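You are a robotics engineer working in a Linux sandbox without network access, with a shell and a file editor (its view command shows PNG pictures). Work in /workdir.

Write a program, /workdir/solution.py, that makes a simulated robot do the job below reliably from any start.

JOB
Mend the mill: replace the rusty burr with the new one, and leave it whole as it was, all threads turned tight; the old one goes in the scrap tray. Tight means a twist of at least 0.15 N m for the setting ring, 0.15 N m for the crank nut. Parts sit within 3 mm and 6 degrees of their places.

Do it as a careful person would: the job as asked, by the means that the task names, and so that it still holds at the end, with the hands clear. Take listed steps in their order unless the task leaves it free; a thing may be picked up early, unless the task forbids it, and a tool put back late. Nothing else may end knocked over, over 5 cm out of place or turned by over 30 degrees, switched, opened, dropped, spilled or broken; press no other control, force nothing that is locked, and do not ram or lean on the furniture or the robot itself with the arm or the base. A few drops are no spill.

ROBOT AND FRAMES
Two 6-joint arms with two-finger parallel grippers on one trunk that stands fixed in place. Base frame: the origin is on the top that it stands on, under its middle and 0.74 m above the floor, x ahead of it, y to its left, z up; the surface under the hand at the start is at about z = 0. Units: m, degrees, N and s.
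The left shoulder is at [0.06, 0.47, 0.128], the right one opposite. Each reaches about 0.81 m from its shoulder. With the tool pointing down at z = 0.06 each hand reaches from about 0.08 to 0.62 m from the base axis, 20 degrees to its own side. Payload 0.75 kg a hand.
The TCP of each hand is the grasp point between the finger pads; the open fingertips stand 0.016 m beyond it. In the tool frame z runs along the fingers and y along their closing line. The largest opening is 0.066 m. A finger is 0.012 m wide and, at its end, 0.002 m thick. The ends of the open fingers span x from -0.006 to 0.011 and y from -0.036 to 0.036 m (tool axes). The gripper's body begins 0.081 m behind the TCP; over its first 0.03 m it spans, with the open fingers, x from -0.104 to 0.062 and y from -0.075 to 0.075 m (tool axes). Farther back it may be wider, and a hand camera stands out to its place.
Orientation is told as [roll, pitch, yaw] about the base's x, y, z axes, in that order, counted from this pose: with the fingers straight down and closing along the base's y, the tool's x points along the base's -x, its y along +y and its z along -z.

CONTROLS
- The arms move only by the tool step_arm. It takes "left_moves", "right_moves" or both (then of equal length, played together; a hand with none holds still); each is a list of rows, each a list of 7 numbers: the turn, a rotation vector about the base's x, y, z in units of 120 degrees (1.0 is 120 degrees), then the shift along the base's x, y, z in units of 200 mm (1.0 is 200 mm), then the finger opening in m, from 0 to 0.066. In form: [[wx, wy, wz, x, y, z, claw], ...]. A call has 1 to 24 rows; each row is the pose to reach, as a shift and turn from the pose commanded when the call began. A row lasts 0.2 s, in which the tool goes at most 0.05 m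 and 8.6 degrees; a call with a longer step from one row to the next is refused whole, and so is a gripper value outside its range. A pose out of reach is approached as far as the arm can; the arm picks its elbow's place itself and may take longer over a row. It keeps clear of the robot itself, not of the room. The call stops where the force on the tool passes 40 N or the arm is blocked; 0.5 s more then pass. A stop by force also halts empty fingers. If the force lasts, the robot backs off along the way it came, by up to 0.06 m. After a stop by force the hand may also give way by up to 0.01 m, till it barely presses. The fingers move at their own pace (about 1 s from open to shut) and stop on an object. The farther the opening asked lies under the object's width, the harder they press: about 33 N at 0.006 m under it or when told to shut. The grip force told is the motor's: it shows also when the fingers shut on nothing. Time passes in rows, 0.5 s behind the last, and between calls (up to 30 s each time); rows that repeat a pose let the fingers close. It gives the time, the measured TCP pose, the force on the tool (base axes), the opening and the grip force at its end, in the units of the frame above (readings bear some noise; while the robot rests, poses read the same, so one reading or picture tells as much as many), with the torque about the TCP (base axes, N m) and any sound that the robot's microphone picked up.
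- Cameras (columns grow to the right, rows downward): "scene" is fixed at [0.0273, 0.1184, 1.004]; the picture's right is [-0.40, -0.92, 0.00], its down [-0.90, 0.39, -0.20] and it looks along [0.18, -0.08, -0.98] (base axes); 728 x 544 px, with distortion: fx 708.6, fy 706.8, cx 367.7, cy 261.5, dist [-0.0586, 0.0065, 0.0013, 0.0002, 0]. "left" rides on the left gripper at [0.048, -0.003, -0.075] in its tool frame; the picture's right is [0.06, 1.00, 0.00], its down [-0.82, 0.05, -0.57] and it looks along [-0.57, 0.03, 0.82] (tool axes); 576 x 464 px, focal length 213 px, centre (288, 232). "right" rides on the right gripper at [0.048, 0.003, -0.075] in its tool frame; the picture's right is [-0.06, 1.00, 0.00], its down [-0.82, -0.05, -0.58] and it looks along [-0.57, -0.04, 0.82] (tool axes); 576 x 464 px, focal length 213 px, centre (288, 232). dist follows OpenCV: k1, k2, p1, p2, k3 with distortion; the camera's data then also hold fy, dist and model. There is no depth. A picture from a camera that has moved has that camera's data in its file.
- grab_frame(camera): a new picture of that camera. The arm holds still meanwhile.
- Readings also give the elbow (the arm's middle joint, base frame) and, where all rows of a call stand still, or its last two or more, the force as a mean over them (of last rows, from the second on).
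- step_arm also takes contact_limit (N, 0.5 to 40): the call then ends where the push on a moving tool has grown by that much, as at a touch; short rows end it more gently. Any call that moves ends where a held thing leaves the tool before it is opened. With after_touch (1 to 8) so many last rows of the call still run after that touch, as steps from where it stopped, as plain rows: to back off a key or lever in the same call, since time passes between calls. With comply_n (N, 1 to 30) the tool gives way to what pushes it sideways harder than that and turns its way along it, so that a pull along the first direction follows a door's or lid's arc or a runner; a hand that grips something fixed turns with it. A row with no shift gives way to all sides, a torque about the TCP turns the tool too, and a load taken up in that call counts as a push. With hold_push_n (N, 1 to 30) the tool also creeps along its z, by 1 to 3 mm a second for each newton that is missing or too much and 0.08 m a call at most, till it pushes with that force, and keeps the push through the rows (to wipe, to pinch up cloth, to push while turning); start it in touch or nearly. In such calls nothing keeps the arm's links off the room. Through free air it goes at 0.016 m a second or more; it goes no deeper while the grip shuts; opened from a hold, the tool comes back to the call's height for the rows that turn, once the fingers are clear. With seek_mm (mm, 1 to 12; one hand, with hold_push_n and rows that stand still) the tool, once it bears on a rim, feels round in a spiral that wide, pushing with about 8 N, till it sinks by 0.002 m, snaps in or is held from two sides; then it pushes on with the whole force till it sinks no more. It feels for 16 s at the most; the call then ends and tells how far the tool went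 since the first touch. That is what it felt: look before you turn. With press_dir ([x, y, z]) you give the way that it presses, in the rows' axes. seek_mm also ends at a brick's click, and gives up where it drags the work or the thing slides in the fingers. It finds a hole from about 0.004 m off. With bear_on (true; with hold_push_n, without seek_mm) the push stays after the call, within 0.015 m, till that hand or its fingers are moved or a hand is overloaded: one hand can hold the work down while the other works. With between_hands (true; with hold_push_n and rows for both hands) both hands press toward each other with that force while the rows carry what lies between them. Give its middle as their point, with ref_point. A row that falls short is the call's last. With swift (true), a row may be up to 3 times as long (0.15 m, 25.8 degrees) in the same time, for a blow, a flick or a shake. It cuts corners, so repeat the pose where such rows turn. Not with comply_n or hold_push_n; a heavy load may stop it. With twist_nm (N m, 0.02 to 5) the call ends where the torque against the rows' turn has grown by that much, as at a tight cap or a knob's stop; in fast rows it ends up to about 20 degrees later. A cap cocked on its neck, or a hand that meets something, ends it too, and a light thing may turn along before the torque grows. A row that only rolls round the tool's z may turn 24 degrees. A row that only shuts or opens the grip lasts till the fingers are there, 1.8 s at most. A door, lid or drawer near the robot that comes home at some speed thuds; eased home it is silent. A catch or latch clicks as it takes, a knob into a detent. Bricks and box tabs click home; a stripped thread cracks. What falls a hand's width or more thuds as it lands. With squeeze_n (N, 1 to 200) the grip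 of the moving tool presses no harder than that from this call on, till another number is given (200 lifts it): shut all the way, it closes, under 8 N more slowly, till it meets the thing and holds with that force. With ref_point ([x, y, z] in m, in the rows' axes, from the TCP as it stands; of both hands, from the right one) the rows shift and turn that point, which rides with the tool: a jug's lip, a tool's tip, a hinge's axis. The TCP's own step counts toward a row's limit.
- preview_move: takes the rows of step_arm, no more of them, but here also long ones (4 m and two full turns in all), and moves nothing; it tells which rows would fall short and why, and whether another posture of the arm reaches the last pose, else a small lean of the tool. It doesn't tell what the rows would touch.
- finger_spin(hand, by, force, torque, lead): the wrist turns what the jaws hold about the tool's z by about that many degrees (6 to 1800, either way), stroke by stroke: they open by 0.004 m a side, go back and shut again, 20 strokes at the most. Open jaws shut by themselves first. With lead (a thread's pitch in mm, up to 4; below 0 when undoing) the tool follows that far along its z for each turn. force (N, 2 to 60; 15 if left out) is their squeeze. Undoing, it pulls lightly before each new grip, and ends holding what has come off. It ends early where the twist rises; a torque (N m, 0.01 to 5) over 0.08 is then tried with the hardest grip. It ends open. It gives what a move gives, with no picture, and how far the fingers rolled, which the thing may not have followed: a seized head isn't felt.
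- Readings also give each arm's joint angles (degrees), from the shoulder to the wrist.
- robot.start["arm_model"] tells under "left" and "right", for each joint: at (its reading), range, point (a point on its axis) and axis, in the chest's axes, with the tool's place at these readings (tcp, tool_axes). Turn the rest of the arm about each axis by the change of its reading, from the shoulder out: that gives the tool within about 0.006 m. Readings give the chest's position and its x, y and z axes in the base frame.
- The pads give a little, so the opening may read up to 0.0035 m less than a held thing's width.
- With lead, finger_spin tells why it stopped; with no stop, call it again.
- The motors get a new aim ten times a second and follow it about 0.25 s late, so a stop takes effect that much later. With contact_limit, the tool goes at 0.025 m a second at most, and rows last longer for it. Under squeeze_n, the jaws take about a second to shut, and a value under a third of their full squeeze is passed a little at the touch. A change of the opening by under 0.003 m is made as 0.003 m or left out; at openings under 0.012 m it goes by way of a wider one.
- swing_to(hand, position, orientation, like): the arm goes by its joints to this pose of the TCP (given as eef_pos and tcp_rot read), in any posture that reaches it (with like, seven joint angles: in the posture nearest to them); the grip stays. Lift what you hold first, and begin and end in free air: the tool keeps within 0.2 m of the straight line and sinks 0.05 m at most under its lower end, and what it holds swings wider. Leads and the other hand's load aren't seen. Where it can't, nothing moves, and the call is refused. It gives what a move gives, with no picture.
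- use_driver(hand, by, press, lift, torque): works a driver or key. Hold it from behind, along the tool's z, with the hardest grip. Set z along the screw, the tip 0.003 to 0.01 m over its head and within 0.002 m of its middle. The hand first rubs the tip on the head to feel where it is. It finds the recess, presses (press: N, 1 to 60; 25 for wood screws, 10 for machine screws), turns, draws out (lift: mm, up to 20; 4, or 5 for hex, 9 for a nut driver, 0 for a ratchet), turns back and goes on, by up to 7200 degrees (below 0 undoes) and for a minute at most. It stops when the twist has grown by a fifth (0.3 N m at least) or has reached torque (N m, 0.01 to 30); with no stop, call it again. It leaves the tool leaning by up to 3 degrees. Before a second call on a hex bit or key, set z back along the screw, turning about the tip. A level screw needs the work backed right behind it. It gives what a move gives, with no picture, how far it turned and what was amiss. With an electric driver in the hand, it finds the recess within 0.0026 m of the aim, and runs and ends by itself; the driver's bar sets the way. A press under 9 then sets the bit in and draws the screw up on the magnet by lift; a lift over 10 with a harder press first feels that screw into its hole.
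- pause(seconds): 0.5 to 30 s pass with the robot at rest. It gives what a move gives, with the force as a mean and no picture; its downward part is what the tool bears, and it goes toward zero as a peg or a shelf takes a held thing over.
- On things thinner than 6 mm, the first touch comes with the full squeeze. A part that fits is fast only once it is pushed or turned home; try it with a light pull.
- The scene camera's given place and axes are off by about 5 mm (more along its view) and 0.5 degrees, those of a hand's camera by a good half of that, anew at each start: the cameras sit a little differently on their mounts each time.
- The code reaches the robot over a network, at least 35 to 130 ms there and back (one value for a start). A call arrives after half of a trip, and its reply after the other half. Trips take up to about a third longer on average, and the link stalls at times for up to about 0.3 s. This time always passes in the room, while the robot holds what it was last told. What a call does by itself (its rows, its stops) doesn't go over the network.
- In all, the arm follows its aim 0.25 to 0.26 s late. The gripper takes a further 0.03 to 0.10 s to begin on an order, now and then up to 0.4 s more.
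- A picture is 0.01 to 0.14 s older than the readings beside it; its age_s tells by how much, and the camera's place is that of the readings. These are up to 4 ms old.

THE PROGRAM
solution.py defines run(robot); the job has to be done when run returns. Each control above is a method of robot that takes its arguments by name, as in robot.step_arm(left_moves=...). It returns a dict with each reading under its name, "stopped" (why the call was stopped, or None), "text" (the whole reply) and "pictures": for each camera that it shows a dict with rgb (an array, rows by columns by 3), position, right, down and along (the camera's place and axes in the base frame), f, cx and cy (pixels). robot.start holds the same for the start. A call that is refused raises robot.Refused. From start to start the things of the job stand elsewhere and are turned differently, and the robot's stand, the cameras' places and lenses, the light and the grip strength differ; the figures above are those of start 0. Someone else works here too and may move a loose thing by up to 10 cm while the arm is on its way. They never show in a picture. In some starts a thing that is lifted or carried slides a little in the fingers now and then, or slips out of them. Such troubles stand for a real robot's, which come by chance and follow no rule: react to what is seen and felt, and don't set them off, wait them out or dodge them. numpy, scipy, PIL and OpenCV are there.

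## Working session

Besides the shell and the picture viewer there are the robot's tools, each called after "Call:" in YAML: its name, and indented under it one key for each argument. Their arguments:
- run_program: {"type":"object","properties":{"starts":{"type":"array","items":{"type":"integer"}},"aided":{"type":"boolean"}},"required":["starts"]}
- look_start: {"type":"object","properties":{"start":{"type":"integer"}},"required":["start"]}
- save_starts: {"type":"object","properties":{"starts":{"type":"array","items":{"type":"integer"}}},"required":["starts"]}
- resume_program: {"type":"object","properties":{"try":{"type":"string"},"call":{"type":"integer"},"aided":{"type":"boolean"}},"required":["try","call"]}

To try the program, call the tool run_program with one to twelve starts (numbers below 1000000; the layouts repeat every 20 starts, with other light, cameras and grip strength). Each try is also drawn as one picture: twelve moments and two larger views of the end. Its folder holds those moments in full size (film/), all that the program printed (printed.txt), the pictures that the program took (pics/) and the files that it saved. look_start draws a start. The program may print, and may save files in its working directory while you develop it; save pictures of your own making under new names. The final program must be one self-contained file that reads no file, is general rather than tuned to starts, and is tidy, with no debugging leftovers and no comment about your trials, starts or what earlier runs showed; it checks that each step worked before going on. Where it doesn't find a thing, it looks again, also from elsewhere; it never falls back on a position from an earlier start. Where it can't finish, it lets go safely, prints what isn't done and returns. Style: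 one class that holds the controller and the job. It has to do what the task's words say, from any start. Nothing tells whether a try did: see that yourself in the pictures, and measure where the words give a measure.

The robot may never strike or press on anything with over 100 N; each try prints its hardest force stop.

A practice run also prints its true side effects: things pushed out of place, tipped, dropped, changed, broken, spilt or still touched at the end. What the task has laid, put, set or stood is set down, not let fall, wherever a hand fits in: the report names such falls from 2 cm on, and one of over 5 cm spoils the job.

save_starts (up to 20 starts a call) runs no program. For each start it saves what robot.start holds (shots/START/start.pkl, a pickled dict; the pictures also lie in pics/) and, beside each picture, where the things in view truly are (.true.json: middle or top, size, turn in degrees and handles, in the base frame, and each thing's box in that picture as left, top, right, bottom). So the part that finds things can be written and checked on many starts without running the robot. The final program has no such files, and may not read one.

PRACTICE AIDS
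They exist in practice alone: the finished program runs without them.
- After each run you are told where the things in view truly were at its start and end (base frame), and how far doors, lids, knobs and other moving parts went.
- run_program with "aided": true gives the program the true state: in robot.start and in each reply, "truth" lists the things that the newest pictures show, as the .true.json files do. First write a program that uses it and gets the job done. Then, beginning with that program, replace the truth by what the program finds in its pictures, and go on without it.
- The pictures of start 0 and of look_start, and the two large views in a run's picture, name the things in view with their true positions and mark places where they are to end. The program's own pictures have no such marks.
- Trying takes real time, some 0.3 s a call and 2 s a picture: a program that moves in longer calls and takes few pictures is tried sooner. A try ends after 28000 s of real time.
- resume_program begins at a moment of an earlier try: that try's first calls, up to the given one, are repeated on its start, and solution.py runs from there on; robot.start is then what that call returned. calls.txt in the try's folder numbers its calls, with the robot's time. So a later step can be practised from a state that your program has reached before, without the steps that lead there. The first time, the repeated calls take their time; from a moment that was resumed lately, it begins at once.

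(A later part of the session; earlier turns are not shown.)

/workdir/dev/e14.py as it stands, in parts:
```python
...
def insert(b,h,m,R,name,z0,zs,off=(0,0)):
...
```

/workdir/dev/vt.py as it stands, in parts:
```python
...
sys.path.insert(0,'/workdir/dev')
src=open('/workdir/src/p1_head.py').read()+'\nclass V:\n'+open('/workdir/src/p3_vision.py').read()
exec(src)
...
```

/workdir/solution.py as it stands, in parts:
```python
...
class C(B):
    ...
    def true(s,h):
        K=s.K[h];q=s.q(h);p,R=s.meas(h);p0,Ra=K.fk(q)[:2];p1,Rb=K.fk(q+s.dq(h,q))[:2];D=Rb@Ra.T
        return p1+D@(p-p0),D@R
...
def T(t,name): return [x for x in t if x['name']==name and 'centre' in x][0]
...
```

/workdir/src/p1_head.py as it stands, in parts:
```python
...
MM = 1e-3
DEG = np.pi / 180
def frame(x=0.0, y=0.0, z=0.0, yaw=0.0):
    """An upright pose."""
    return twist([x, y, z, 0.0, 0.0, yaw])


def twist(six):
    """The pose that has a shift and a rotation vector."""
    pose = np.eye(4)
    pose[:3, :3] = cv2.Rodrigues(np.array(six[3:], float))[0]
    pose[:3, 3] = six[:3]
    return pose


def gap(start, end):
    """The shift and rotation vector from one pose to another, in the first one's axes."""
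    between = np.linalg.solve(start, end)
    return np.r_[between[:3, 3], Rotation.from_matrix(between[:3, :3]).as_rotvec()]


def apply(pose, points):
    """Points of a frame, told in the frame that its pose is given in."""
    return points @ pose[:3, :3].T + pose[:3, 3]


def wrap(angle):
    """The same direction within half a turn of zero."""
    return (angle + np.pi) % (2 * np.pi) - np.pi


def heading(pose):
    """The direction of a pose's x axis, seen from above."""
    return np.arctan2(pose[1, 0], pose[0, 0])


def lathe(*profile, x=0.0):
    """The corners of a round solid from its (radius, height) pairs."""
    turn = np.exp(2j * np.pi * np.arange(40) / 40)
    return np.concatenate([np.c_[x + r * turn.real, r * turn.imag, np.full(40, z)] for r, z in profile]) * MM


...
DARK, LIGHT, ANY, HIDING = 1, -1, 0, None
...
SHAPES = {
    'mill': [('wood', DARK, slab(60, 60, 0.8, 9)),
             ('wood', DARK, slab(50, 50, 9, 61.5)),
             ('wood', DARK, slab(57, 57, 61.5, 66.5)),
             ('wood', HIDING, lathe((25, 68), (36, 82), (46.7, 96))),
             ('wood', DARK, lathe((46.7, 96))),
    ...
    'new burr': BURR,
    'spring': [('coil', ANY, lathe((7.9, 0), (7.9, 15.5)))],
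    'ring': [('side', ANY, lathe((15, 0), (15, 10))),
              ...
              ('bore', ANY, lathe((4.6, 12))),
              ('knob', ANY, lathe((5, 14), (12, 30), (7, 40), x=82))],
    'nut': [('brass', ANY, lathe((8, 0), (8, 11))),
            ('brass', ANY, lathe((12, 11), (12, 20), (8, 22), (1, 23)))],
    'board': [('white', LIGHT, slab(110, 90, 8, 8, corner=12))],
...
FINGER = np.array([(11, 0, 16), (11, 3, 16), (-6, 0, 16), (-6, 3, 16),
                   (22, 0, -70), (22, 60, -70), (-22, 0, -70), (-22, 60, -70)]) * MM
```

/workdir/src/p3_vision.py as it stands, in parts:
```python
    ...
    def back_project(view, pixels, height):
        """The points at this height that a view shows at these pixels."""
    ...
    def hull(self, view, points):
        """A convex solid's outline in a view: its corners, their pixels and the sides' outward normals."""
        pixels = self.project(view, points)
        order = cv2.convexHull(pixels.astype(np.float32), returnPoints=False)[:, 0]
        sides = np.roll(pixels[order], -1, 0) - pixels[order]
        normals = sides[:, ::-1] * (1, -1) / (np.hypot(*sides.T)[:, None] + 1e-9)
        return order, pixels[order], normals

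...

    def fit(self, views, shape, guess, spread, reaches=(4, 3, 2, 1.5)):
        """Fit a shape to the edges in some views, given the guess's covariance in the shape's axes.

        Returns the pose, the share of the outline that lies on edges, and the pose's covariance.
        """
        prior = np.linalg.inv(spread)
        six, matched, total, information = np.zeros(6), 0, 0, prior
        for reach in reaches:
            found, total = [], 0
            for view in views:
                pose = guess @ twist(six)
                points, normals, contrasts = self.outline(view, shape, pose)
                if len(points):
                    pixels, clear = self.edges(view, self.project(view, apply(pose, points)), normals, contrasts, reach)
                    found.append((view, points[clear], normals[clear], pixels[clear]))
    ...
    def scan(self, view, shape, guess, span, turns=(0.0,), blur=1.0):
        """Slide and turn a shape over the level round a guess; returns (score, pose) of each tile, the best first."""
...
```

View /workdir/v/a.png

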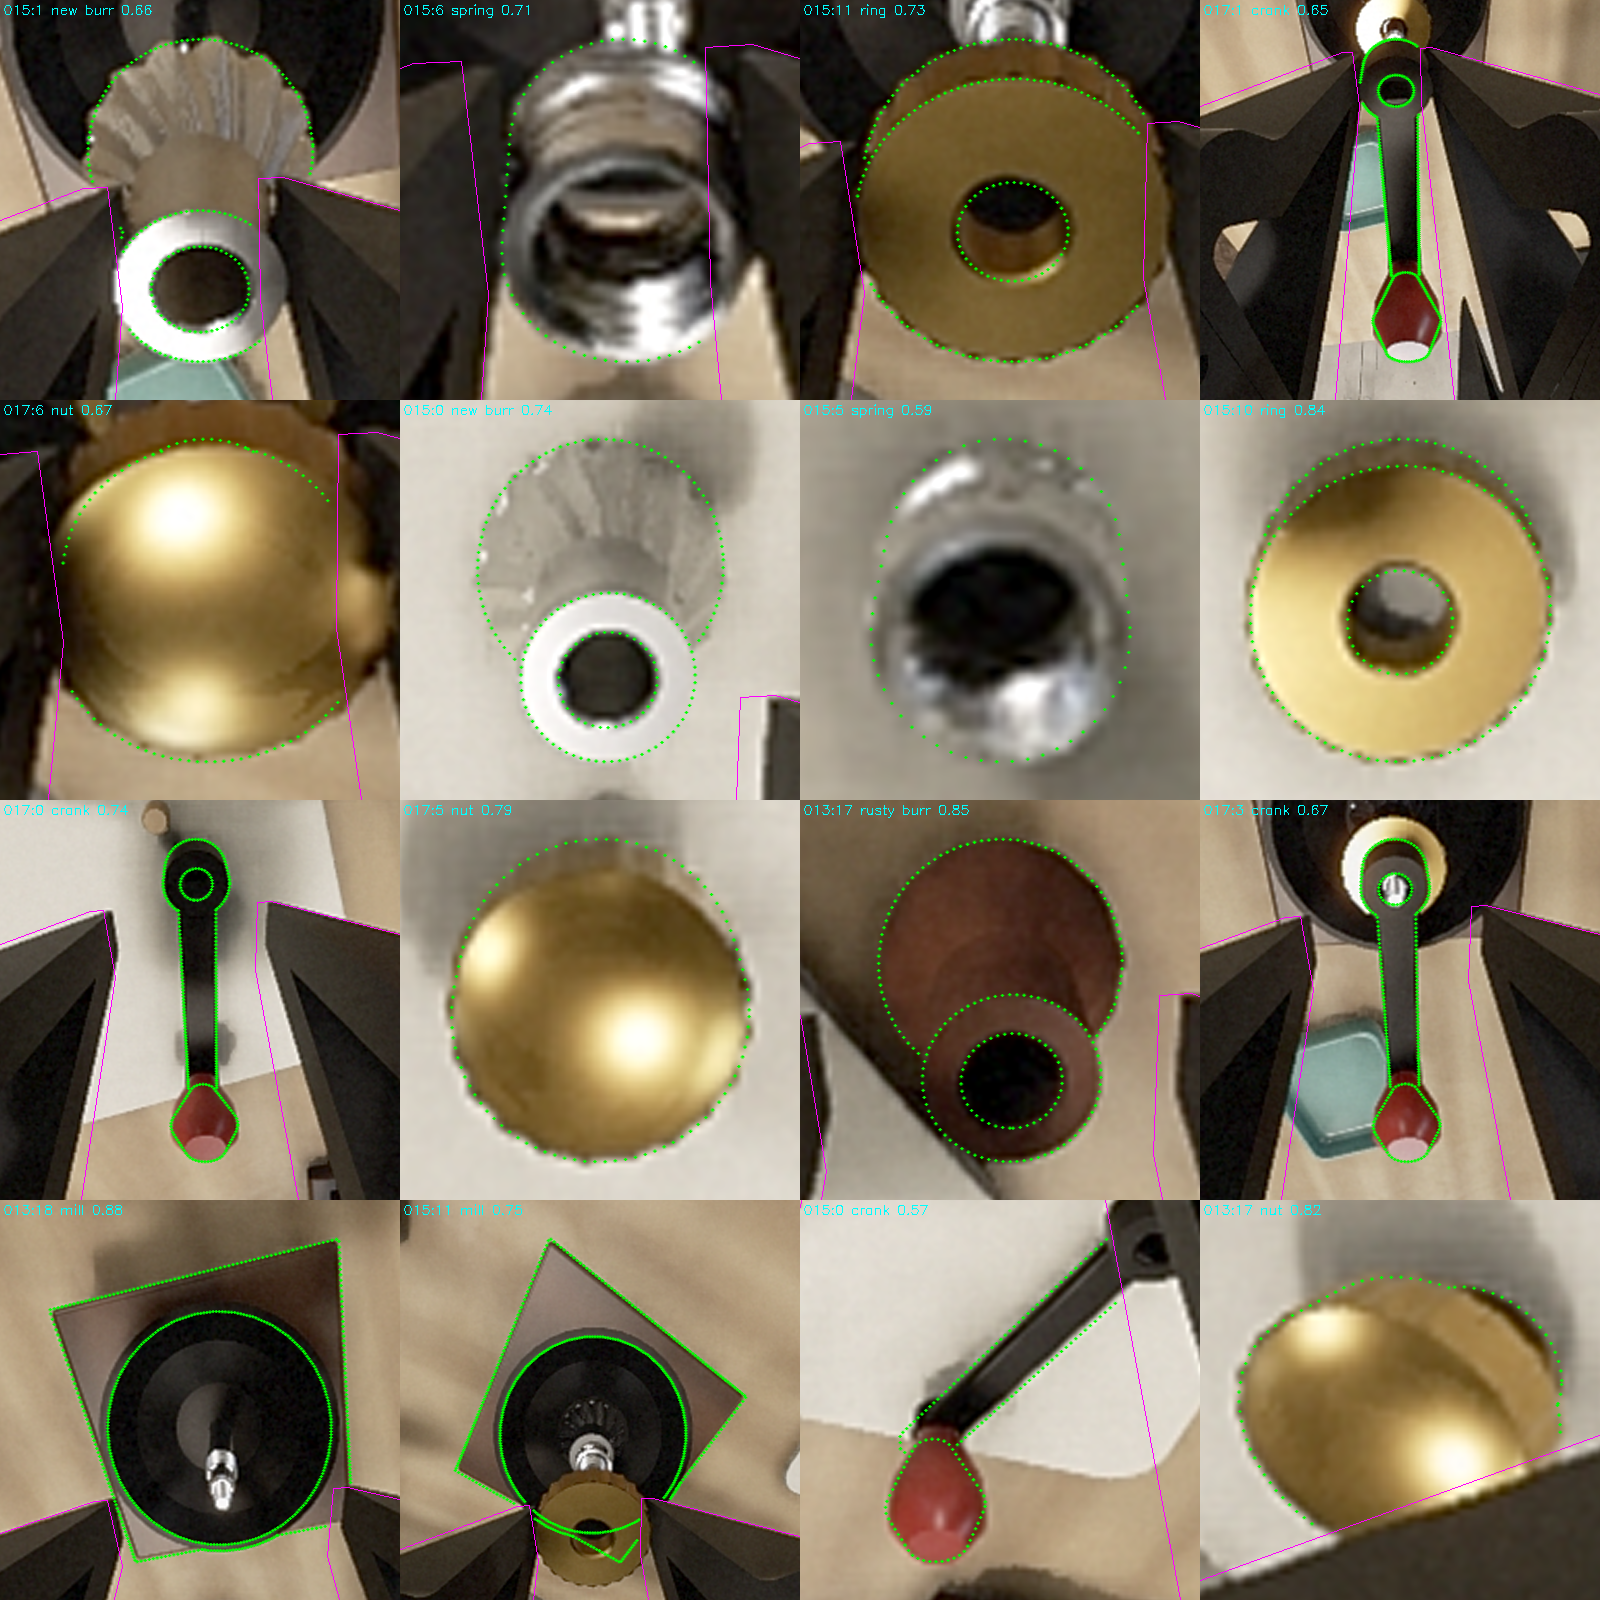

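```bash
cd /workdir && python3 - <<'EOF'
s=open('src/p1_head.py').read()
s=s.replace("""    'spring': [('coil', ANY, lathe((7.9, 0), (7.9, 15.5)))],""","""    'spring': [('coil', ANY, lathe((7.9, 0), (7.9, 15.5))),
               ('bore', ANY, lathe((6, 15.5)))],""")
s=s.replace("""            ('brass', ANY, lathe((12, 11), (12, 20), (8, 22), (1, 23)))],""","""            ('brass', ANY, lathe((12, 11), (12, 20))),
            ('dome', ANY, lathe((11.8, 20), (8, 22), (1, 23)))],""")
s=s.replace("lathe((5, 14), (12, 30), (7, 40), x=82)","lathe((5, 13), (9.5, 22), (12, 31), (7, 40), x=82)")
s+='''
# For each part: its foot's height in the mill, the grasp point's height over its foot, its width
# there, and the squeeze in N that it is carried with.
SEAT = {'rusty burr': 0.070, 'new burr': 0.070, 'spring': 0.112, 'ring': 0.127, 'crank': 0.137, 'nut': 0.149}
GRASP = {'rusty burr': 0.044, 'new burr': 0.044, 'spring': 0.019, 'ring': 0.016, 'crank': 0.018, 'nut': 0.020}
WIDTH = {'rusty burr': 0.0187, 'new burr': 0.0187, 'spring': 0.0153, 'ring': 0.029, 'crank': 0.0188, 'nut': 0.0228}
SQUEEZE = {'rusty burr': 25, 'new burr': 25, 'spring': 12, 'ring': 25, 'crank': 25, 'nut': 25}
PITCH = {'ring': 1.5 * MM, 'nut': 0.8 * MM}
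# Upright posts (x, y, radius, top) that stand for a thing when the hand needs room.
POSTS = {'rusty burr': [(0, 0, 17.5, 10), (0, 0, 10, 42)], 'new burr': [(0, 0, 17.5, 10), (0, 0, 10, 42)],
         'spring': [(0, 0, 8, 16)], 'ring': [(0, 0, 15, 10)], 'nut': [(0, 0, 12, 23)],
         'crank': [(0, 0, 10, 12), (21, 0, 7, 12), (42, 0, 7, 12), (62, 0, 7, 12), (82, 0, 12, 40)],
         'mill': [(0, 0, 84, 67), (0, 0, 47, 96), (0, 0, 5, 160)],
         'board': [(0, 43, 4, 17), (0, -43, 4, 17)], 'tray': []}
SHAFT_TOP = 0.160
KNOB = np.array([0.082, 0.0, 0.030])
BOARD_TOP = 0.008
TRAY_FLOOR = 0.004

SIDE = {'left': -1, 'right': 1}
JOINTS = [0, 1, 3, 4, 5, 6]
FINGERS_DOWN = np.diag([-1.0, 1.0, -1.0, 1.0])
FINGERTIP = 0.016
WRIST = 0.200
REACH = 0.599
OPEN = 0.066
ROLL_LIMIT = 160 * DEG
TRAVEL = 0.235
# Joint by joint: how far the command must lead per N m of the arm's weight, and against friction.
SAG = np.array([0, -0.14, -0.15, 0, -0.5, 0]) * DEG
FRICTION = np.array([0.12, 0.6, 0.42, 0.22, 0.22, 0.0]) * DEG
# The calibration holds, for each arm, 6 joint offsets, 3 compliances and the camera's mount; then
# come the mill's x, y and yaw. These are the spreads of an arm's values before any look.
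ARM_SPREAD = np.r_[[1.5 * DEG] * 6, 0.05 * DEG, 0.1 * DEG, 0.3 * DEG, [3 * MM] * 3, [0.35 * DEG] * 3]
ARM_VALUES = {'left': slice(0, 15), 'right': slice(15, 30)}
MILL_VALUES = slice(30, 33)
'''
open('src/p1_head.py','w').write(s)
EOF
cat > src/p2_arm.py <<'EOF'


class MillMender:
    """The controller of both arms, and the job."""

    def __init__(self, robot):
        self.robot = robot
        self.reading = robot.start
        self.model = {hand: self.arm_model(hand) for hand in SIDE}
        self.mount = {hand: np.linalg.solve(self.read_pose(hand), self.camera_pose(robot.start['pictures'][hand]))
                      for hand in SIDE}
        self.calibration = np.zeros(33)
        self.spread = np.diag(np.r_[ARM_SPREAD, ARM_SPREAD, 0.01, 0.01, 3 * DEG] ** 2)
        self.command = {hand: self.motors(hand) for hand in SIDE}
        self.aim = dict(self.command)
        self.lead = {hand: np.array([-FRICTION, FRICTION]) for hand in SIDE}
        self.opening = {hand: OPEN for hand in SIDE}
        self.scene_shift = np.zeros(3)
        self.mounted = ['rusty burr', 'spring', 'ring', 'crank', 'nut']
        self.standing = {}
        self.held = {hand: None for hand in SIDE}
        self.crank_turn = 0.0
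        self.thread_length = {}

    # ---- kinematics

    def arm_model(self, hand):
        """An arm's joints as (reading, point, axis) and its tool's pose at these readings."""
        given = self.reading['arm_model'][hand]
        chest = np.array(self.reading['chest position'])
        points, axes = np.array(given['point'])[JOINTS] + chest, np.array(given['axis'])[JOINTS]
        tool = np.eye(4)
        tool[:3, :3] = Rotation.from_matrix(np.array(given['tool_axes']).T).as_matrix()
        tool[:3, 3] = points[5] = given['tcp'] + chest
        axes[5] = tool[:3, 2] * np.sign(axes[5] @ tool[:3, 2])
        return list(zip(np.radians(given['at'])[JOINTS], points, axes / np.linalg.norm(axes, axis=1)[:, None])), tool

    def chain(self, hand, angles):
        """The tool's pose, and the joints' points and axes, at these angles."""
        joints, tool = self.model[hand]
        pose, points, axes = np.eye(4), [], []
        for (rest, point, axis), angle in zip(joints, angles):
            points.append(apply(pose, point))
            axes.append(pose[:3, :3] @ axis)
            turn = twist(np.r_[0, 0, 0, axis * (angle - rest)])
            turn[:3, 3] = point - turn[:3, :3] @ point
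            pose = pose @ turn
        return pose @ tool, np.array(points), np.array(axes)

    def solve(self, hand, goal, angles):
        """The joint angles near the given ones that put the tool at a pose."""
        for _ in range(60):
            pose, points, axes = self.chain(hand, angles)
            miss = (gap(pose, goal).reshape(2, 3) @ pose[:3, :3].T).ravel()
            if np.abs(miss).max() < 1e-6:
                return angles
            step = np.linalg.solve(np.c_[np.cross(axes, pose[:3, 3] - points), axes].T, miss)
            angles = angles + step * min(1, 0.25 / np.abs(step).max())
        raise RuntimeError(f'a pose is out of the {hand} arm\'s reach')

    def load(self, hand, angles):
        """The torques that the arm's own weight puts on its joints."""
        pose, points, axes = self.chain(hand, angles)
        links = ((1, 7.85, points[1] + points[2]), (2, 7.36, points[2] + points[4]), (4, 8.83, points[4] + pose[:3, 3]))
        torques = np.zeros(6)
        for last, weight, ends in links:
            torques[:last + 1] += (np.cross(ends / 2 - points, (0, 0, -weight)) * axes).sum(1)[:last + 1]
        return torques

    def offsets(self, hand, angles, calibration):
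        """How far the joints truly stand from the motors' readings."""
        values = calibration[ARM_VALUES[hand]]
        return values[:6] + np.array([0, values[6], values[7], 0, values[8], 0]) * self.load(hand, angles)

    def true_pose(self, hand, angles, calibration):
        """Where the tool truly is at these readings."""
        return self.chain(hand, angles + self.offsets(hand, angles, calibration))[0]

    def read_pose(self, hand):
        """The tool's pose as the motors tell it."""
        pose = frame(*self.reading[hand + '_eef_pos'])
        pose[:3, :3] = Rotation.from_euler('xyz', self.reading[hand + '_tcp_rot'], degrees=True).as_matrix()
        return pose @ FINGERS_DOWN

    def motors(self, hand):
        """The joints' readings, refined by the tool's pose, which is told more finely."""
        return self.solve(hand, self.read_pose(hand), np.radians(self.reading[hand + '_joint angles'])[JOINTS])

    def tool(self, hand):
        """Where the tool truly is now."""
        return self.true_pose(hand, self.motors(hand), self.calibration)

    def shoulder(self, hand):
        """The point that an arm's reach counts from."""
        return self.model[hand][0][1][1]

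    def bearing(self, hand, pose):
        """The direction from a shoulder to a pose, seen from above."""
        x, y, _ = pose[:3, 3] - self.shoulder(hand)
        return np.arctan2(y, x)

    def stretch(self, hand, pose):
        """How far the wrist is from the shoulder with the tool at a pose."""
        return np.linalg.norm(apply(pose, np.array([0, 0, -WRIST])) - self.shoulder(hand))

    def reachable(self, hand, pose, pivot=None):
        """A tool pose, leant about a point (the TCP unless given) just enough to be in reach."""
        bearing = self.bearing(hand, pose)
        pivot = frame(*(pose[:3, 3] if pivot is None else pivot), bearing)
        for lean in np.arange(0, 50, 0.25) * DEG:
            leant = pivot @ twist([0, 0, 0, 0, -lean, 0]) @ np.linalg.solve(pivot, pose)
            if self.stretch(hand, leant) <= REACH:
                return leant
        raise RuntimeError(f'a place is out of the {hand} arm\'s reach')

    def motors_for(self, hand, pose):
        """The readings at which the tool truly has this pose."""
        bearing = self.bearing(hand, pose)
        roll = wrap(bearing - heading(pose @ FINGERS_DOWN))
        angles = self.solve(hand, pose, np.array([SIDE[hand] * bearing, 0.3, 1.2, 0.0, 1.5, SIDE[hand] * roll]))
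        angles = angles - self.offsets(hand, angles, self.calibration)
        angles[5] = np.clip(angles[5], -170 * DEG, 170 * DEG)
        return angles

    @staticmethod
    def pointing_down(point, yaw, lean=0.0):
        """A tool pose with the fingers down, leant about their closing line if asked."""
        return frame(*point, yaw) @ twist([0, 0, 0, 0, -lean, 0]) @ FINGERS_DOWN

    # ---- motion

    def call(self, name, **arguments):
        """Use one of the robot's controls and keep its readings."""
        self.reading = getattr(self.robot, name)(**arguments)
        return self.reading

    def rows_between(self, hand, start, end, pace):
        """How many rows it takes to go from one set of joint angles to another."""
        if np.abs(end - start)[:5].max() < 1e-9:
            return max(1, int(np.ceil(abs(end[5] - start[5]) / (22 * DEG))))
        poses = [self.chain(hand, angles)[0] for angles in np.linspace(start, end, 5)]
        parts = np.array([gap(*pair) for pair in zip(poses, poses[1:])]).reshape(4, 2, 3)
        return max(1, int(np.ceil(4 * (np.linalg.norm(parts, axis=2) / (pace, 7.8 * DEG)).max())))

    def drive(self, hand, targets, pace=0.035, rest=0, **options):
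        """Run an arm's command through these joint angles, at most pace metres a row."""
        path = [self.command[hand]]
        for target in targets:
            path += list(np.linspace(path[-1], target, self.rows_between(hand, path[-1], target, pace) + 1)[1:])
        path = path[1:] + path[-1:] * rest
        for first in range(0, len(path), 24):
            start = self.chain(hand, self.command[hand])[0]
            rows, before = [], np.zeros(3)
            for angles in path[first:first + 24]:
                shift, turn = gap(start, self.chain(hand, angles)[0]).reshape(2, 3) @ start[:3, :3].T
                if np.linalg.norm(turn - before) > np.pi:
                    turn = turn * (1 - 2 * np.pi / np.linalg.norm(turn))
                rows.append([*(turn / (120 * DEG)).tolist(), *(shift / 0.2).tolist(), self.opening[hand]])
                before = turn
            reply = self.call('step_arm', **{hand + '_moves': rows}, **options)
            self.command[hand] = angles
            if reply['stopped'] or any('out of reach' in key for key in reply):
                self.command[hand] = self.aim[hand] = self.motors(hand)
                raise RuntimeError(f'the {hand} arm stopped: {reply["stopped"] or "out of reach"}')

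    def command_for(self, hand, angles, way=0.0):
        """The command under which the joints come to rest at these angles, arriving from the given way (-1 to 1)."""
        down, up = self.lead[hand]
        return angles + SAG * self.load(hand, angles) + (up + down) / 2 + way * (up - down) / 2

    def move(self, hand, *poses, **options):
        """Take the tool through true poses."""
        targets, before = [], self.motors(hand)
        for pose in poses:
            angles = self.motors_for(hand, pose)
            targets.append(self.command_for(hand, angles, np.clip((angles - before) / (0.1 * DEG), -1, 1)))
            before = self.aim[hand] = angles
        self.drive(hand, targets, **options)

    @staticmethod
    def line(start, end):
        """Poses along the straight way to the end, a centimetre apart at most."""
        six = gap(start, end)
        return [start @ twist(six * share) for share in np.linspace(0, 1, 2 + int(np.linalg.norm(six[:3]) / 0.01))[1:]]

    def settle(self, hand, pose, tolerance=0.5 * MM):
        """Bring the tool to rest at a pose in free air, learning each joint's friction on the way."""
        goal = self.aim[hand] = self.motors_for(hand, pose)
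        for _ in range(8):
            now = self.tool(hand)
            miss = pose[:3, 3] - now[:3, 3]
            if np.hypot(*miss[:2]) < tolerance and abs(miss[2]) < 2.5 * tolerance and \
                    np.abs(gap(now, pose)[3:]).max() < DEG:
                break
            before = goal - self.motors(hand)
            way = np.sign(before) * (np.abs(before) > np.array([0.03, 0.05, 0.05, 0.08, 0.08, 0.5]) * DEG)
            self.drive(hand, [self.command_for(hand, goal, way)], rest=1)
            left = np.clip(goal - self.motors(hand), -0.25 * DEG, 0.25 * DEG)
            lead = self.lead[hand] + 0.7 * left * (way == np.array([[-1], [1]])) * (FRICTION > 0)
            self.lead[hand] = np.clip(lead, np.outer([-2, 0], FRICTION), np.outer([0, 2], FRICTION))

    def roll(self, hand, angle):
        """Turn the tool about its own axis, anticlockwise seen from above."""
        relaxed = self.command_for(hand, self.aim[hand])
        turn = np.array([0, 0, 0, 0, 0, -SIDE[hand] * angle])
        self.aim[hand] = self.aim[hand] + turn
        self.drive(hand, [relaxed, relaxed + turn][np.allclose(relaxed, self.command[hand], atol=1e-5):], rest=1)

    def fingers(self, hand, opening, **options):
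        """Open or shut the fingers, with the arm at ease."""
        relaxed = self.command_for(hand, self.aim[hand])
        if not np.allclose(relaxed, self.command[hand], atol=1e-5):
            self.drive(hand, [relaxed])
        self.opening[hand] = min(opening, OPEN)
        self.drive(hand, [self.command[hand]], **options)

    def swing(self, hand, pose):
        """Swing an arm to a pose by its joints; after that its command is known exactly."""
        self.aim[hand] = self.motors_for(hand, pose)
        angles = self.command_for(hand, self.aim[hand])
        goal = self.chain(hand, angles)[0] @ FINGERS_DOWN
        reply = self.call('swing_to', hand=hand, position=goal[:3, 3].tolist(),
                          orientation=Rotation.from_matrix(goal[:3, :3]).as_euler('xyz', degrees=True).tolist(),
                          like=np.degrees(np.insert(angles, 2, 0.0)).tolist())
        self.command[hand] = self.motors(hand) if reply['stopped'] else angles

    def rise(self, hand, height):
        """Lift the tool straight up to a height, unless it is there."""
        start = self.tool(hand)
        if start[2, 3] < height - 5 * MM:
            end = frame(z=height - start[2, 3]) @ start
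            self.move(hand, *(self.reachable(hand, pose) for pose in self.line(start, end)[::-2][::-1]), pace=0.025)

    def travel(self, hand, pose):
        """Go to a pose from above, high enough to pass over the mill if the way leads near it."""
        start = self.tool(hand)
        track = np.linspace(start[:2, 3], pose[:2, 3], 12)
        near = np.linalg.norm(track - self.mill()[:2, 3], axis=1).min() < 0.16
        height = max(TRAVEL if near else 0.115, min(start[2, 3], pose[2, 3]))
        self.rise(hand, height)
        above = self.reachable(hand, frame(z=max(0.0, height - pose[2, 3])) @ pose)
        self.move(hand, above, *(self.reachable(hand, step) for step in self.line(above, pose)[::-3][::-1]))

    def park(self, hand):
        """Put an arm aside, out of the other's way and out of the scene camera's sight."""
        self.rise(hand, TRAVEL)
        self.swing(hand, self.pointing_down(self.shoulder(hand) + (0.28, 0.0, 0.13), 0.0))

EOF
cat > src/p4_find.py <<'EOF'
    # ---- looking

    @staticmethod
    def camera_pose(picture):
        """A camera's pose as its picture tells it."""
        pose = frame(*picture['position'])
        axes = np.array([picture['right'], picture['down'], picture['along']])
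        pose[:3, :3] = Rotation.from_matrix(axes.T).as_matrix()
        return pose

    def look(self, camera):
        """Take a picture; returns a view."""
        picture = self.robot.grab_frame(camera=camera)['pictures'][camera]
        view = {'camera': camera, 'image': picture['rgb'].astype(np.float32), 'dist': picture.get('dist'),
                'focal': np.array([picture['f'], picture.get('fy', picture['f'])]),
                'centre': np.array([picture['cx'], picture['cy']]) - 0.5,
                'pose': frame(*self.scene_shift) @ self.camera_pose(picture), 'covered': [], 'fields': {}}
        if camera in SIDE:
            told = self.camera_pose(picture) @ np.linalg.inv(self.mount[camera])
            view['motors'] = self.solve(camera, told, self.motors(camera))
            view['width'] = self.reading[camera + '_width']
            self.place_camera(view)
        return view

    def true_camera(self, view, calibration):
        """Where the hand's camera truly was for a view."""
        hand = view['camera']
        return (self.true_pose(hand, view['motors'], calibration) @ self.mount[hand]
                @ twist(calibration[ARM_VALUES[hand]][9:]))

    def place_camera(self, view):
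        """Give a hand's view its calibrated pose, and the outlines of the fingers that cover it."""
        view['tool'] = self.true_pose(view['camera'], view['motors'], self.calibration)
        view['pose'] = self.true_camera(view, self.calibration)
        view['covered'] = [self.hull(view, apply(view['tool'], (FINGER + (0, view['width'] / 2, 0)) * (1, side, 1)))
                           for side in (-1, 1)]

    def behind(self, view, things):
        """A view in which these things, given as (name, pose), cover what lies behind them."""
        hulls = [self.hull(view, apply(pose, corners)) for name, pose in things for _, _, corners in SHAPES[name]]
        return {**view, 'covered': view['covered'] + hulls}

    def mill(self, calibration=None):
        """The mill's pose."""
        x, y, yaw = (self.calibration if calibration is None else calibration)[MILL_VALUES]
        return frame(x, y, 0.0, yaw)

    def seat(self, name):
        """A part's pose in the mill."""
        return self.mill() @ frame(z=SEAT[name], yaw=self.crank_turn if name == 'crank' else 0.0)

    def mill_view(self, view):
        """A view with everything covered that stands in front of the mill's box and bowl."""
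        things = [(name, self.seat(name)) for name in self.mounted]
        if self.held.get(view['camera']):
            name, in_hand = self.held[view['camera']]
            things.append((name, view['tool'] @ in_hand))
        return self.behind(view, things)

    def track_mill(self, view, shift=1 * MM, turn=1 * DEG):
        """Refine the mill's pose and the arm's calibration from a hand's view; tells whether the mill showed.

        The shift and turn say how far the mill may have gone since it was last seen.
        """
        hand, mill = view['camera'], self.mill()
        drift = np.zeros(33)
        drift[ARM_VALUES[hand]], drift[MILL_VALUES] = 0.01 * ARM_SPREAD, (shift, shift, turn)
        spread = self.spread + np.diag(drift ** 2)
        slope = np.zeros((6, 33))
        for index in np.flatnonzero(np.r_[drift[:30], 1, 1, 1]):
            other = self.calibration + 1e-5 * np.eye(33)[index]
            slope[:, index] = gap(mill, view['pose'] @ np.linalg.solve(self.true_camera(view, other),
                                                                       self.mill(other))) / 1e-5
        joints = slope[:, ARM_VALUES[hand]][:, :6]
        expected = (slope @ spread @ slope.T + joints @ joints.T * (0.03 * DEG) ** 2
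                    + np.diag(np.repeat([0.15 * MM, 0.05 * DEG], 3) ** 2))
        shown = self.mill_view(view)
        span = 3 * np.sqrt(expected[0, 0] + expected[1, 1]) + 3 * MM
        turns = np.arange(-(3 * turn // (3 * DEG)), 3 * turn // (3 * DEG) + 1) * 3 * DEG
        guess = self.scan(shown, SHAPES['mill'], mill, span, turns, blur=2.0 if span > 0.015 else 1.0)[0][1]
        loose = expected + np.diag(np.repeat([1 * MM, 0.3 * DEG], 3) ** 2)
        rough = self.fit([shown], SHAPES['mill'], guess, loose, (8, 6, 4, 3) if span > 0.015 else (3, 2))[0]
        pose, quality, after = self.fit([shown], SHAPES['mill'], mill, expected, (2, 1.5), start=rough)
        surprise = gap(mill, pose) @ np.linalg.solve(expected, gap(mill, pose))
        self.note('mill', view, pose, quality, surprise=surprise)
        if quality < 0.55 or surprise > 80:
            return False
        gain = spread @ slope.T @ np.linalg.inv(expected)
        self.calibration = self.calibration + gain @ gap(mill, pose)
        self.spread = spread - gain @ (expected - after) @ gain.T
        self.place_camera(view)
        return True

    def watch_mill(self, hand):
        """Look at the mill from where the hand is and follow it if it has moved; returns the view."""
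        view = self.look(hand)
        if not (self.track_mill(view, 2 * MM, 3 * DEG) or self.track_mill(view, 0.03, 8 * DEG)):
            raise RuntimeError('the mill is not where it was')
        return view

    def calibrate(self, hand):
        """Look at the mill from several sides, till the arm knows where its tool truly is."""
        good = 0
        for height, back, roll, lean, sway in ((0.25, 0.02, 0, 0, 0), (0.23, 0.0, 110, 0, 0), (0.22, 0.05, 0, 25, 0),
                                               (0.23, 0.0, -110, 0, 0), (0.23, 0.02, -30, 10, 20),
                                               (0.23, 0.02, 30, 10, -20), (0.20, 0.16, 0, 0, 0), (0.22, 0.0, 0, 0, 0)):
            above = frame(*self.mill()[:2, 3], height, self.bearing(hand, self.mill()))
            pose = self.reachable(hand, above @ twist([-back, 0, 0, sway * DEG, -lean * DEG, 0])
                                  @ frame(yaw=roll * DEG) @ FINGERS_DOWN)
            self.move(hand, pose, rest=1)
            good += self.track_mill(self.look(hand), 0.0, 0.0)
        if good < 5:
            raise RuntimeError(f'the {hand} hand does not see the mill well')

    def blobs(self, view, mask, height, least):
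        """The places at this height of a mask's patches that cover at least some area, the largest first."""
        _, _, stats, middles = cv2.connectedComponentsWithStats(
            cv2.morphologyEx(mask.astype(np.uint8), cv2.MORPH_OPEN, np.ones((3, 3), np.uint8)))
        places = self.back_project(view, middles, height)
        areas = stats[:, cv2.CC_STAT_AREA] * (np.linalg.norm(places - view['pose'][:3, 3], axis=1) / view['focal'][0]) ** 2
        return [places[index] for index in np.argsort(-areas)
                if index and areas[index] > least and np.abs(places[index, :2] - (0.25, 0)).max() < 0.55][:3]

    def spot(self, view, name):
        """Search a whole view for the mill, the board or the tray by colour and outline; returns its pose or None."""
        red, green, blue = np.log(cv2.blur(view['image'], (3, 3)) + 10).transpose(2, 0, 1)
        lit = green > np.percentile(green, 40)
        warmth = red - blue - np.median((red - blue)[lit])
        if name == 'mill':
            knobs = self.blobs(view, red - green > 0.75, SEAT['crank'] + KNOB[2], 1e-4)
            guesses = [frame(*knob[:2], 0.0, yaw) @ frame(-KNOB[0]) for knob in knobs for yaw in np.arange(0, 360, 4) * DEG]
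        else:
            mask = lit & (warmth < -0.15) if name == 'board' else green - red - np.median((green - red)[lit]) > 0.2
            places = self.blobs(view, mask, 0.01, 0.012 if name == 'board' else 0.003)
            guesses = [frame(*place[:2], 0.0, yaw) for place in places for yaw in np.arange(0, 180, 4) * DEG]
        scores = [self.scan(view, SHAPES[name], guess, 0.008 if name == 'mill' else 0.025, blur=2.0)[0] for guess in guesses]
        if not scores:
            return None
        guess = max(scores, key=lambda result: result[0])[1]
        spread = np.diag([0.01, 0.01, 0.005, 0.5 * DEG, 0.5 * DEG, 4 * DEG]) ** 2
        pose, quality, _ = self.fit([view], SHAPES[name], guess, spread, (5, 3, 2))
        self.note(name, view, pose, quality)
        return frame(*pose[:2, 3], 0.0, heading(pose)) if quality > 0.45 else None

    def ground(self, point):
        """The height of what lies under a point: the board, the tray's floor or the table."""
        for name, half, height in (('board', (0.11, 0.09), BOARD_TOP), ('tray', (0.055, 0.045), TRAY_FLOOR)):
            if (np.abs(np.linalg.solve(self.standing[name], np.r_[point[:2], 0, 1])[:2]) < half).all():
                return height
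        return 0.0

    def search(self, view, name, guess, span, turns=(0.0,)):
        """The likeliest places of a standing part round a guess, as (score, pose), the best first."""
        found = []
        for score, pose in self.scan(view, SHAPES[name], guess, span, turns)[:8]:
            spread = np.diag([2 * MM, 2 * MM, 4 * MM, 3 * DEG, 3 * DEG, 5 * DEG]) ** 2
            pose, quality, _ = self.fit([view], SHAPES[name], pose, spread, (2, 1.5))
            found.append((score * quality, pose))
        return sorted(found, key=lambda result: -result[0])

EOF
python3 - <<'EOF'
s=open('/workdir/src/p3_vision.py').read()
s=s.replace("def fit(self, views, shape, guess, spread, reaches=(4, 3, 2, 1.5)):","def fit(self, views, shape, guess, spread, reaches=(4, 3, 2, 1.5), start=None):")
s=s.replace("six, matched, total, information = np.zeros(6), 0, 0, prior","six = np.zeros(6) if start is None else gap(guess, start)")
open('/workdir/src/p3_vision.py','w').write(s)
EOF
cat > dev/mk.sh <<'EOF'
#!/bin/bash
# mk.sh [devfile]: build solution.py from the parts, optionally with a dev tail
cd /workdir; cat src/p1_head.py src/p2_arm.py src/p3_vision.py src/p4_find.py src/p5_job.py > dev/core.py
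cp dev/core.py solution.py
if [ -n "$1" ]; then cat dev/devtail.py "$1" >> solution.py; fi
python3 -m py_compile solution.py && wc -l solution.py
EOF
chmod +x dev/mk.sh; touch src/p5_job.py; dev/mk.sh
cat > dev/a12.py <<'EOF'
import sys; sys.path.insert(0,'/workdir/dev')
from vt import *
exec(open('/workdir/dev/core.py').read())
class Fake:
    def __init__(s,n): s.start=pickle.load(open(f'/workdir/shots/{n}/start.pkl','rb'))
    def grab_frame(s,camera): return s.start
class D(MillMender):
    def note(s,name,view,pose,q,**k): s.q=q
for n in range(0,40):
    m=D(Fake(n)); t=json.load(open(glob.glob(f'/workdir/shots/{n}/pics/*scene.true.json')[0]))['things']; d={x['name']:x for x in t if 'centre' in x}
    v=m.look('scene'); out=f'{n:2d}'; t0=time.time()
    for name,tn in(('mill','spice mill box'),('board','mill parts board'),('tray','scrap tray')):
        m.q=0; p=m.spot(v,name); T=d.get(tn)
        out+=f' | {name} q{m.q:.2f} '+('None' if p is None else f"{(p[:2,3]-T['centre'][:2])*1e3} {wrap(heading(p)-T['yaw']*DEG)/DEG:.1f}")
    if 'new burr' in d:
        b=d['mill parts board']; r=m.search(v,'new burr',frame(*b['centre'][:2],.006),.2); T=np.array(d['new burr']['centre'][:2])
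        out+=' | burr '+' '.join(f"{s:.2f}@{np.linalg.norm(p[:2,3]-T)*1e3:.0f}" for s,p in r[:4])
    print(out,'%.1fs'%(time.time()-t0))
EOF
python3 dev/a12.py
```

```text
695 solution.py
 0 | mill q0.91 [ 0.04  0.3 ] -0.5 | board q0.64 [-0.35  0.64] 0.3 | tray q0.88 [ 3.33  1.92] 0.1 | burr 0.61@1 0.55@1 0.19@1 0.16@136 1.1s
 1 | mill q0.76 [ 12.6  -15.32] 0.3 | board q0.78 [ 11.37 -16.63] 0.2 | tray q0.84 [ 11.29 -14.67] 0.4 | burr 0.39@23 0.16@217 0.13@177 0.12@206 0.9s
 2 | mill q0.73 [-8.58  4.8 ] -0.4 | board q0.61 [-11.38   3.42] -0.6 | tray q0.88 [-4.79  5.42] -0.5 | burr 0.46@14 0.13@123 0.11@219 0.11@218 1.2s
 3 | mill q0.86 [ 8.79  6.91] 0.3 | board q0.93 [ 5.73  5.7 ] -0.6 | tray q0.62 [ 15.33  12.14] 0.9 | burr 0.59@8 0.49@8 0.13@276 0.12@120 1.1s
 4 | mill q0.80 [  6.18  13.26] -0.7 | board q0.92 [ 7.7   4.84] -0.3 | tray q0.62 [  7.39  10.17] -3.6 | burr 0.44@9 0.06@229 0.06@36 0.05@228 1.2s
 5 | mill q0.88 [ 3.04  9.15] 0.1 | board q0.20 None | tray q0.85 [  6.54  16.06] -0.5 | burr 0.30@8 0.24@241 0.23@175 0.14@205 0.9s
 6 | mill q0.90 [-9.05 -2.08] -0.7 | board q0.93 [-12.69  -2.09] -0.4 | tray q0.77 [-6.02 -1.63] -0.5 | burr 0.63@14 0.53@14 0.15@238 0.11@236 1.0s
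 7 | mill q0.89 [-13.8   -0.06] -0.8 | board q0.90 [-16.81  -2.74] -0.7 | tray q0.88 [-5.19 -0.62] -0.6 | burr 0.40@17 0.17@223 0.12@244 0.11@279 0.9s
 8 | mill q0.89 [-4.33  5.83] 0.1 | board q0.15 None | tray q0.89 [-2.31 11.96] 0.4 | burr 0.40@6 0.27@202 0.24@7 0.17@185 0.9s
 9 | mill q0.90 [ 1.17  5.49] 0.9 | board q0.90 [ 3.31  6.65] 1.2 | tray q0.80 [  9.29  10.96] 1.2 | burr 0.60@7 0.10@229 0.10@118 0.08@201 1.0s
10 | mill q0.83 [ 4.68 -0.48] 1.0 | board q0.63 [ 5.05 -1.54] 0.4 | tray q0.84 [ 10.64   5.19] 1.2 | burr 0.56@7 0.23@256 0.16@254 0.11@308 1.0s
11 | mill q0.73 [ 6.14  2.71] 0.2 | board q0.91 [ 4.01  2.42] 0.3 | tray q0.88 [ 10.24   8.4 ] 0.1 | burr 0.56@4 0.47@4 0.39@5 0.22@4 0.9s
12 | mill q0.90 [  7.14  14.  ] 0.3 | board q0.54 [  8.18  14.36] -0.0 | tray q0.92 [ 10.05  20.9 ] -0.1 | burr 0.59@16 0.18@196 0.13@270 0.10@220 0.9s
13 | mill q0.90 [-2.02  1.02] -0.5 | board q0.10 None | tray q0.44 None | burr 0.40@4 0.35@4 0.31@182 0.16@6 0.9s
14 | mill q0.85 [ 0.52  8.6 ] 0.5 | board q0.63 [-1.6   7.85] 0.2 | tray q0.69 [  6.54  15.77] -0.5 | burr 0.51@9 0.15@185 0.13@228 0.13@185 1.1s
15 | mill q0.81 [-0.83 -4.  ] -0.2 | board q0.18 None | tray q0.92 [ 3.31 -1.9 ] 0.4 | burr 0.47@5 0.16@199 0.12@229 0.10@193 1.0s
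16 | mill q0.75 [ 3.55  3.11] -0.0 | board q0.80 [ 2.54  2.92] 0.5 | tray q0.92 [ 2.78  3.39] 0.6 | burr 0.52@5 0.47@6 0.43@6 0.42@6 0.8s
17 | mill q0.93 [-0.77 -7.99] -0.3 | board q0.88 [-0.46 -7.04] 0.4 | tray q0.76 [ 1.71 -5.3 ] -0.3 | burr 0.39@4 0.17@206 0.12@228 0.11@239 1.0s
18 | mill q0.82 [ 3.01 -6.79] -0.1 | board q0.95 [ 1.98 -7.78] 0.5 | tray q0.93 [ 8.11 -4.42] 0.1 | burr 0.69@7 0.56@6 0.14@187 0.12@246 0.9s
19 | mill q0.75 [-2.85 -6.7 ] -0.2 | board q0.90 [-5.03 -6.  ] -0.5 | tray q0.93 [ 1.51 -8.43] 0.1 | burr 0.33@13 0.19@111 0.16@111 0.14@112 0.9s
20 | mill q0.86 [ 10.34   7.12] -0.3 | board q0.32 None | tray q0.86 [ 12.71  13.46] -0.2 | burr 0.66@12 0.16@243 0.15@244 0.13@213 0.9s
21 | mill q0.78 [ 10.42   2.13] 0.2 | board q0.88 [ 7.19  1.9 ] 0.1 | tray q0.90 [ 12.28   1.96] 0.5 | burr 0.67@11 0.18@120 0.16@119 0.14@140 0.9s
22 | mill q0.81 [ 7.03  6.84] 0.0 | board q0.88 [ 7.12  5.06] -0.2 | tray q0.91 [ 9.62  9.07] -0.1 | burr 0.38@9 0.13@31 0.11@30 0.11@243 0.9s
23 | mill q0.82 [  4.37 -12.04] 0.9 | board q0.96 [  3.43 -10.36] 0.2 | tray q0.80 [  3.52 -12.67] 1.2 | burr 0.61@8 0.15@107 0.12@156 0.11@372 0.8s
24 | mill q0.83 [10.59 -5.85] -0.3 | board q0.93 [ 9.85 -6.85] -0.0 | tray q0.85 [15.49 -3.2 ] 0.0 | burr 0.70@14 0.12@306 0.09@10 0.09@206 1.0s
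25 | mill q0.81 [ 2.21  6.38] 0.2 | board q0.30 None | tray q0.43 None | burr 0.11@196 0.10@6 0.10@250 0.09@287 0.9s
26 | mill q0.86 [ 4.65 -4.5 ] -0.6 | board q0.93 [ 1.99 -4.09] -0.3 | tray q0.92 [ 9.26 -2.47] -0.7 | burr 0.64@6 0.15@259 0.14@210 0.10@225 0.9s
27 | mill q0.81 [-3.59 14.9 ] -0.3 | board q0.90 [-5.81 13.84] -0.3 | tray q0.80 [  3.05  15.57] -0.2 | burr 0.46@16 0.18@327 0.16@279 0.11@276 0.9s
28 | mill q0.73 [-5.95  2.77] -0.2 | board q0.92 [-6.45  2.04] -0.1 | tray q0.89 [-2.61  5.45] -0.1 | burr 0.45@7 0.43@7 0.12@256 0.11@275 0.8s
29 | mill q0.83 [ 7.88 -1.46] 0.3 | board q0.93 [ 5.35 -1.03] 0.4 | tray q0.93 [12.59 -0.42] -0.2 | burr 0.60@6 0.23@8 0.14@175 0.12@142 0.8s
30 | mill q0.85 [ 9.83  8.07] 0.6 | board q0.54 [ 7.27  7.77] -0.1 | tray q0.75 [ 14.3   10.55] 0.6 | burr 0.39@11 0.17@315 0.16@297 0.15@11 0.9s
31 | mill q0.82 [ 6.33 -9.54] 0.4 | board q0.92 [ 2.24 -8.37] 0.2 | tray q0.89 [11.18 -6.08] 0.5 | burr 0.67@11 0.23@11 0.19@343 0.11@22 0.9s
32 | mill q0.92 [ 8.32 -1.75] 0.1 | board q0.91 [ 8.92 -1.23] -0.1 | tray q0.94 [ 13.2    0.32] 0.2 | burr 0.48@9 0.23@9 0.12@252 0.10@260 0.9s
33 | mill q0.81 [  5.33 -10.17] -0.3 | board q0.62 [  5.15 -10.14] -0.2 | tray q0.72 [  0.1  -18.16] -0.5 | burr 0.39@13 0.13@324 0.13@245 0.11@11 0.9s
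34 | mill q0.78 [ 1.55 -2.67] 1.2 | board q0.94 [ 5.46 -4.37] 0.8 | tray q0.83 [ 0.25  2.7 ] 0.5 | burr 0.67@7 0.10@280 0.10@239 0.09@212 0.9s
35 | mill q0.76 [ 7.44  4.13] -0.1 | board q0.89 [ 4.71  4.05] 0.1 | tray q0.69 [ 12.71   7.4 ] 1.0 | burr 0.48@7 0.46@7 0.14@216 0.11@301 0.9s
36 | mill q0.70 [ 6.6  -1.63] -0.2 | board q0.60 [ 4.6  -2.89] 0.0 | tray q0.91 [ 8.94 -1.86] 0.2 | burr 0.56@6 0.20@199 0.14@180 0.14@140 0.7s
37 | mill q0.90 [  4.51 -10.65] -0.5 | board q0.90 [ 3.54 -9.76] 0.1 | tray q0.89 [10.84 -9.03] -0.2 | burr 0.36@3 0.22@262 0.15@225 0.12@239 0.9s
38 | mill q0.83 [ 8.15 -4.81] -0.4 | board q0.58 [ 7.56 -6.14] 0.2 | tray q0.84 [ 0.31 -2.89] -0.2 | burr 0.45@10 0.37@7 0.18@217 0.11@229 0.8s
39 | mill q0.80 [12.65 -3.99] 0.3 | board q0.87 [13.29 -3.67] 0.1 | tray q0.91 [17.61 -2.7 ] 1.0 | burr 0.35@17 0.14@211 0.13@209 0.10@9 0.7s
```

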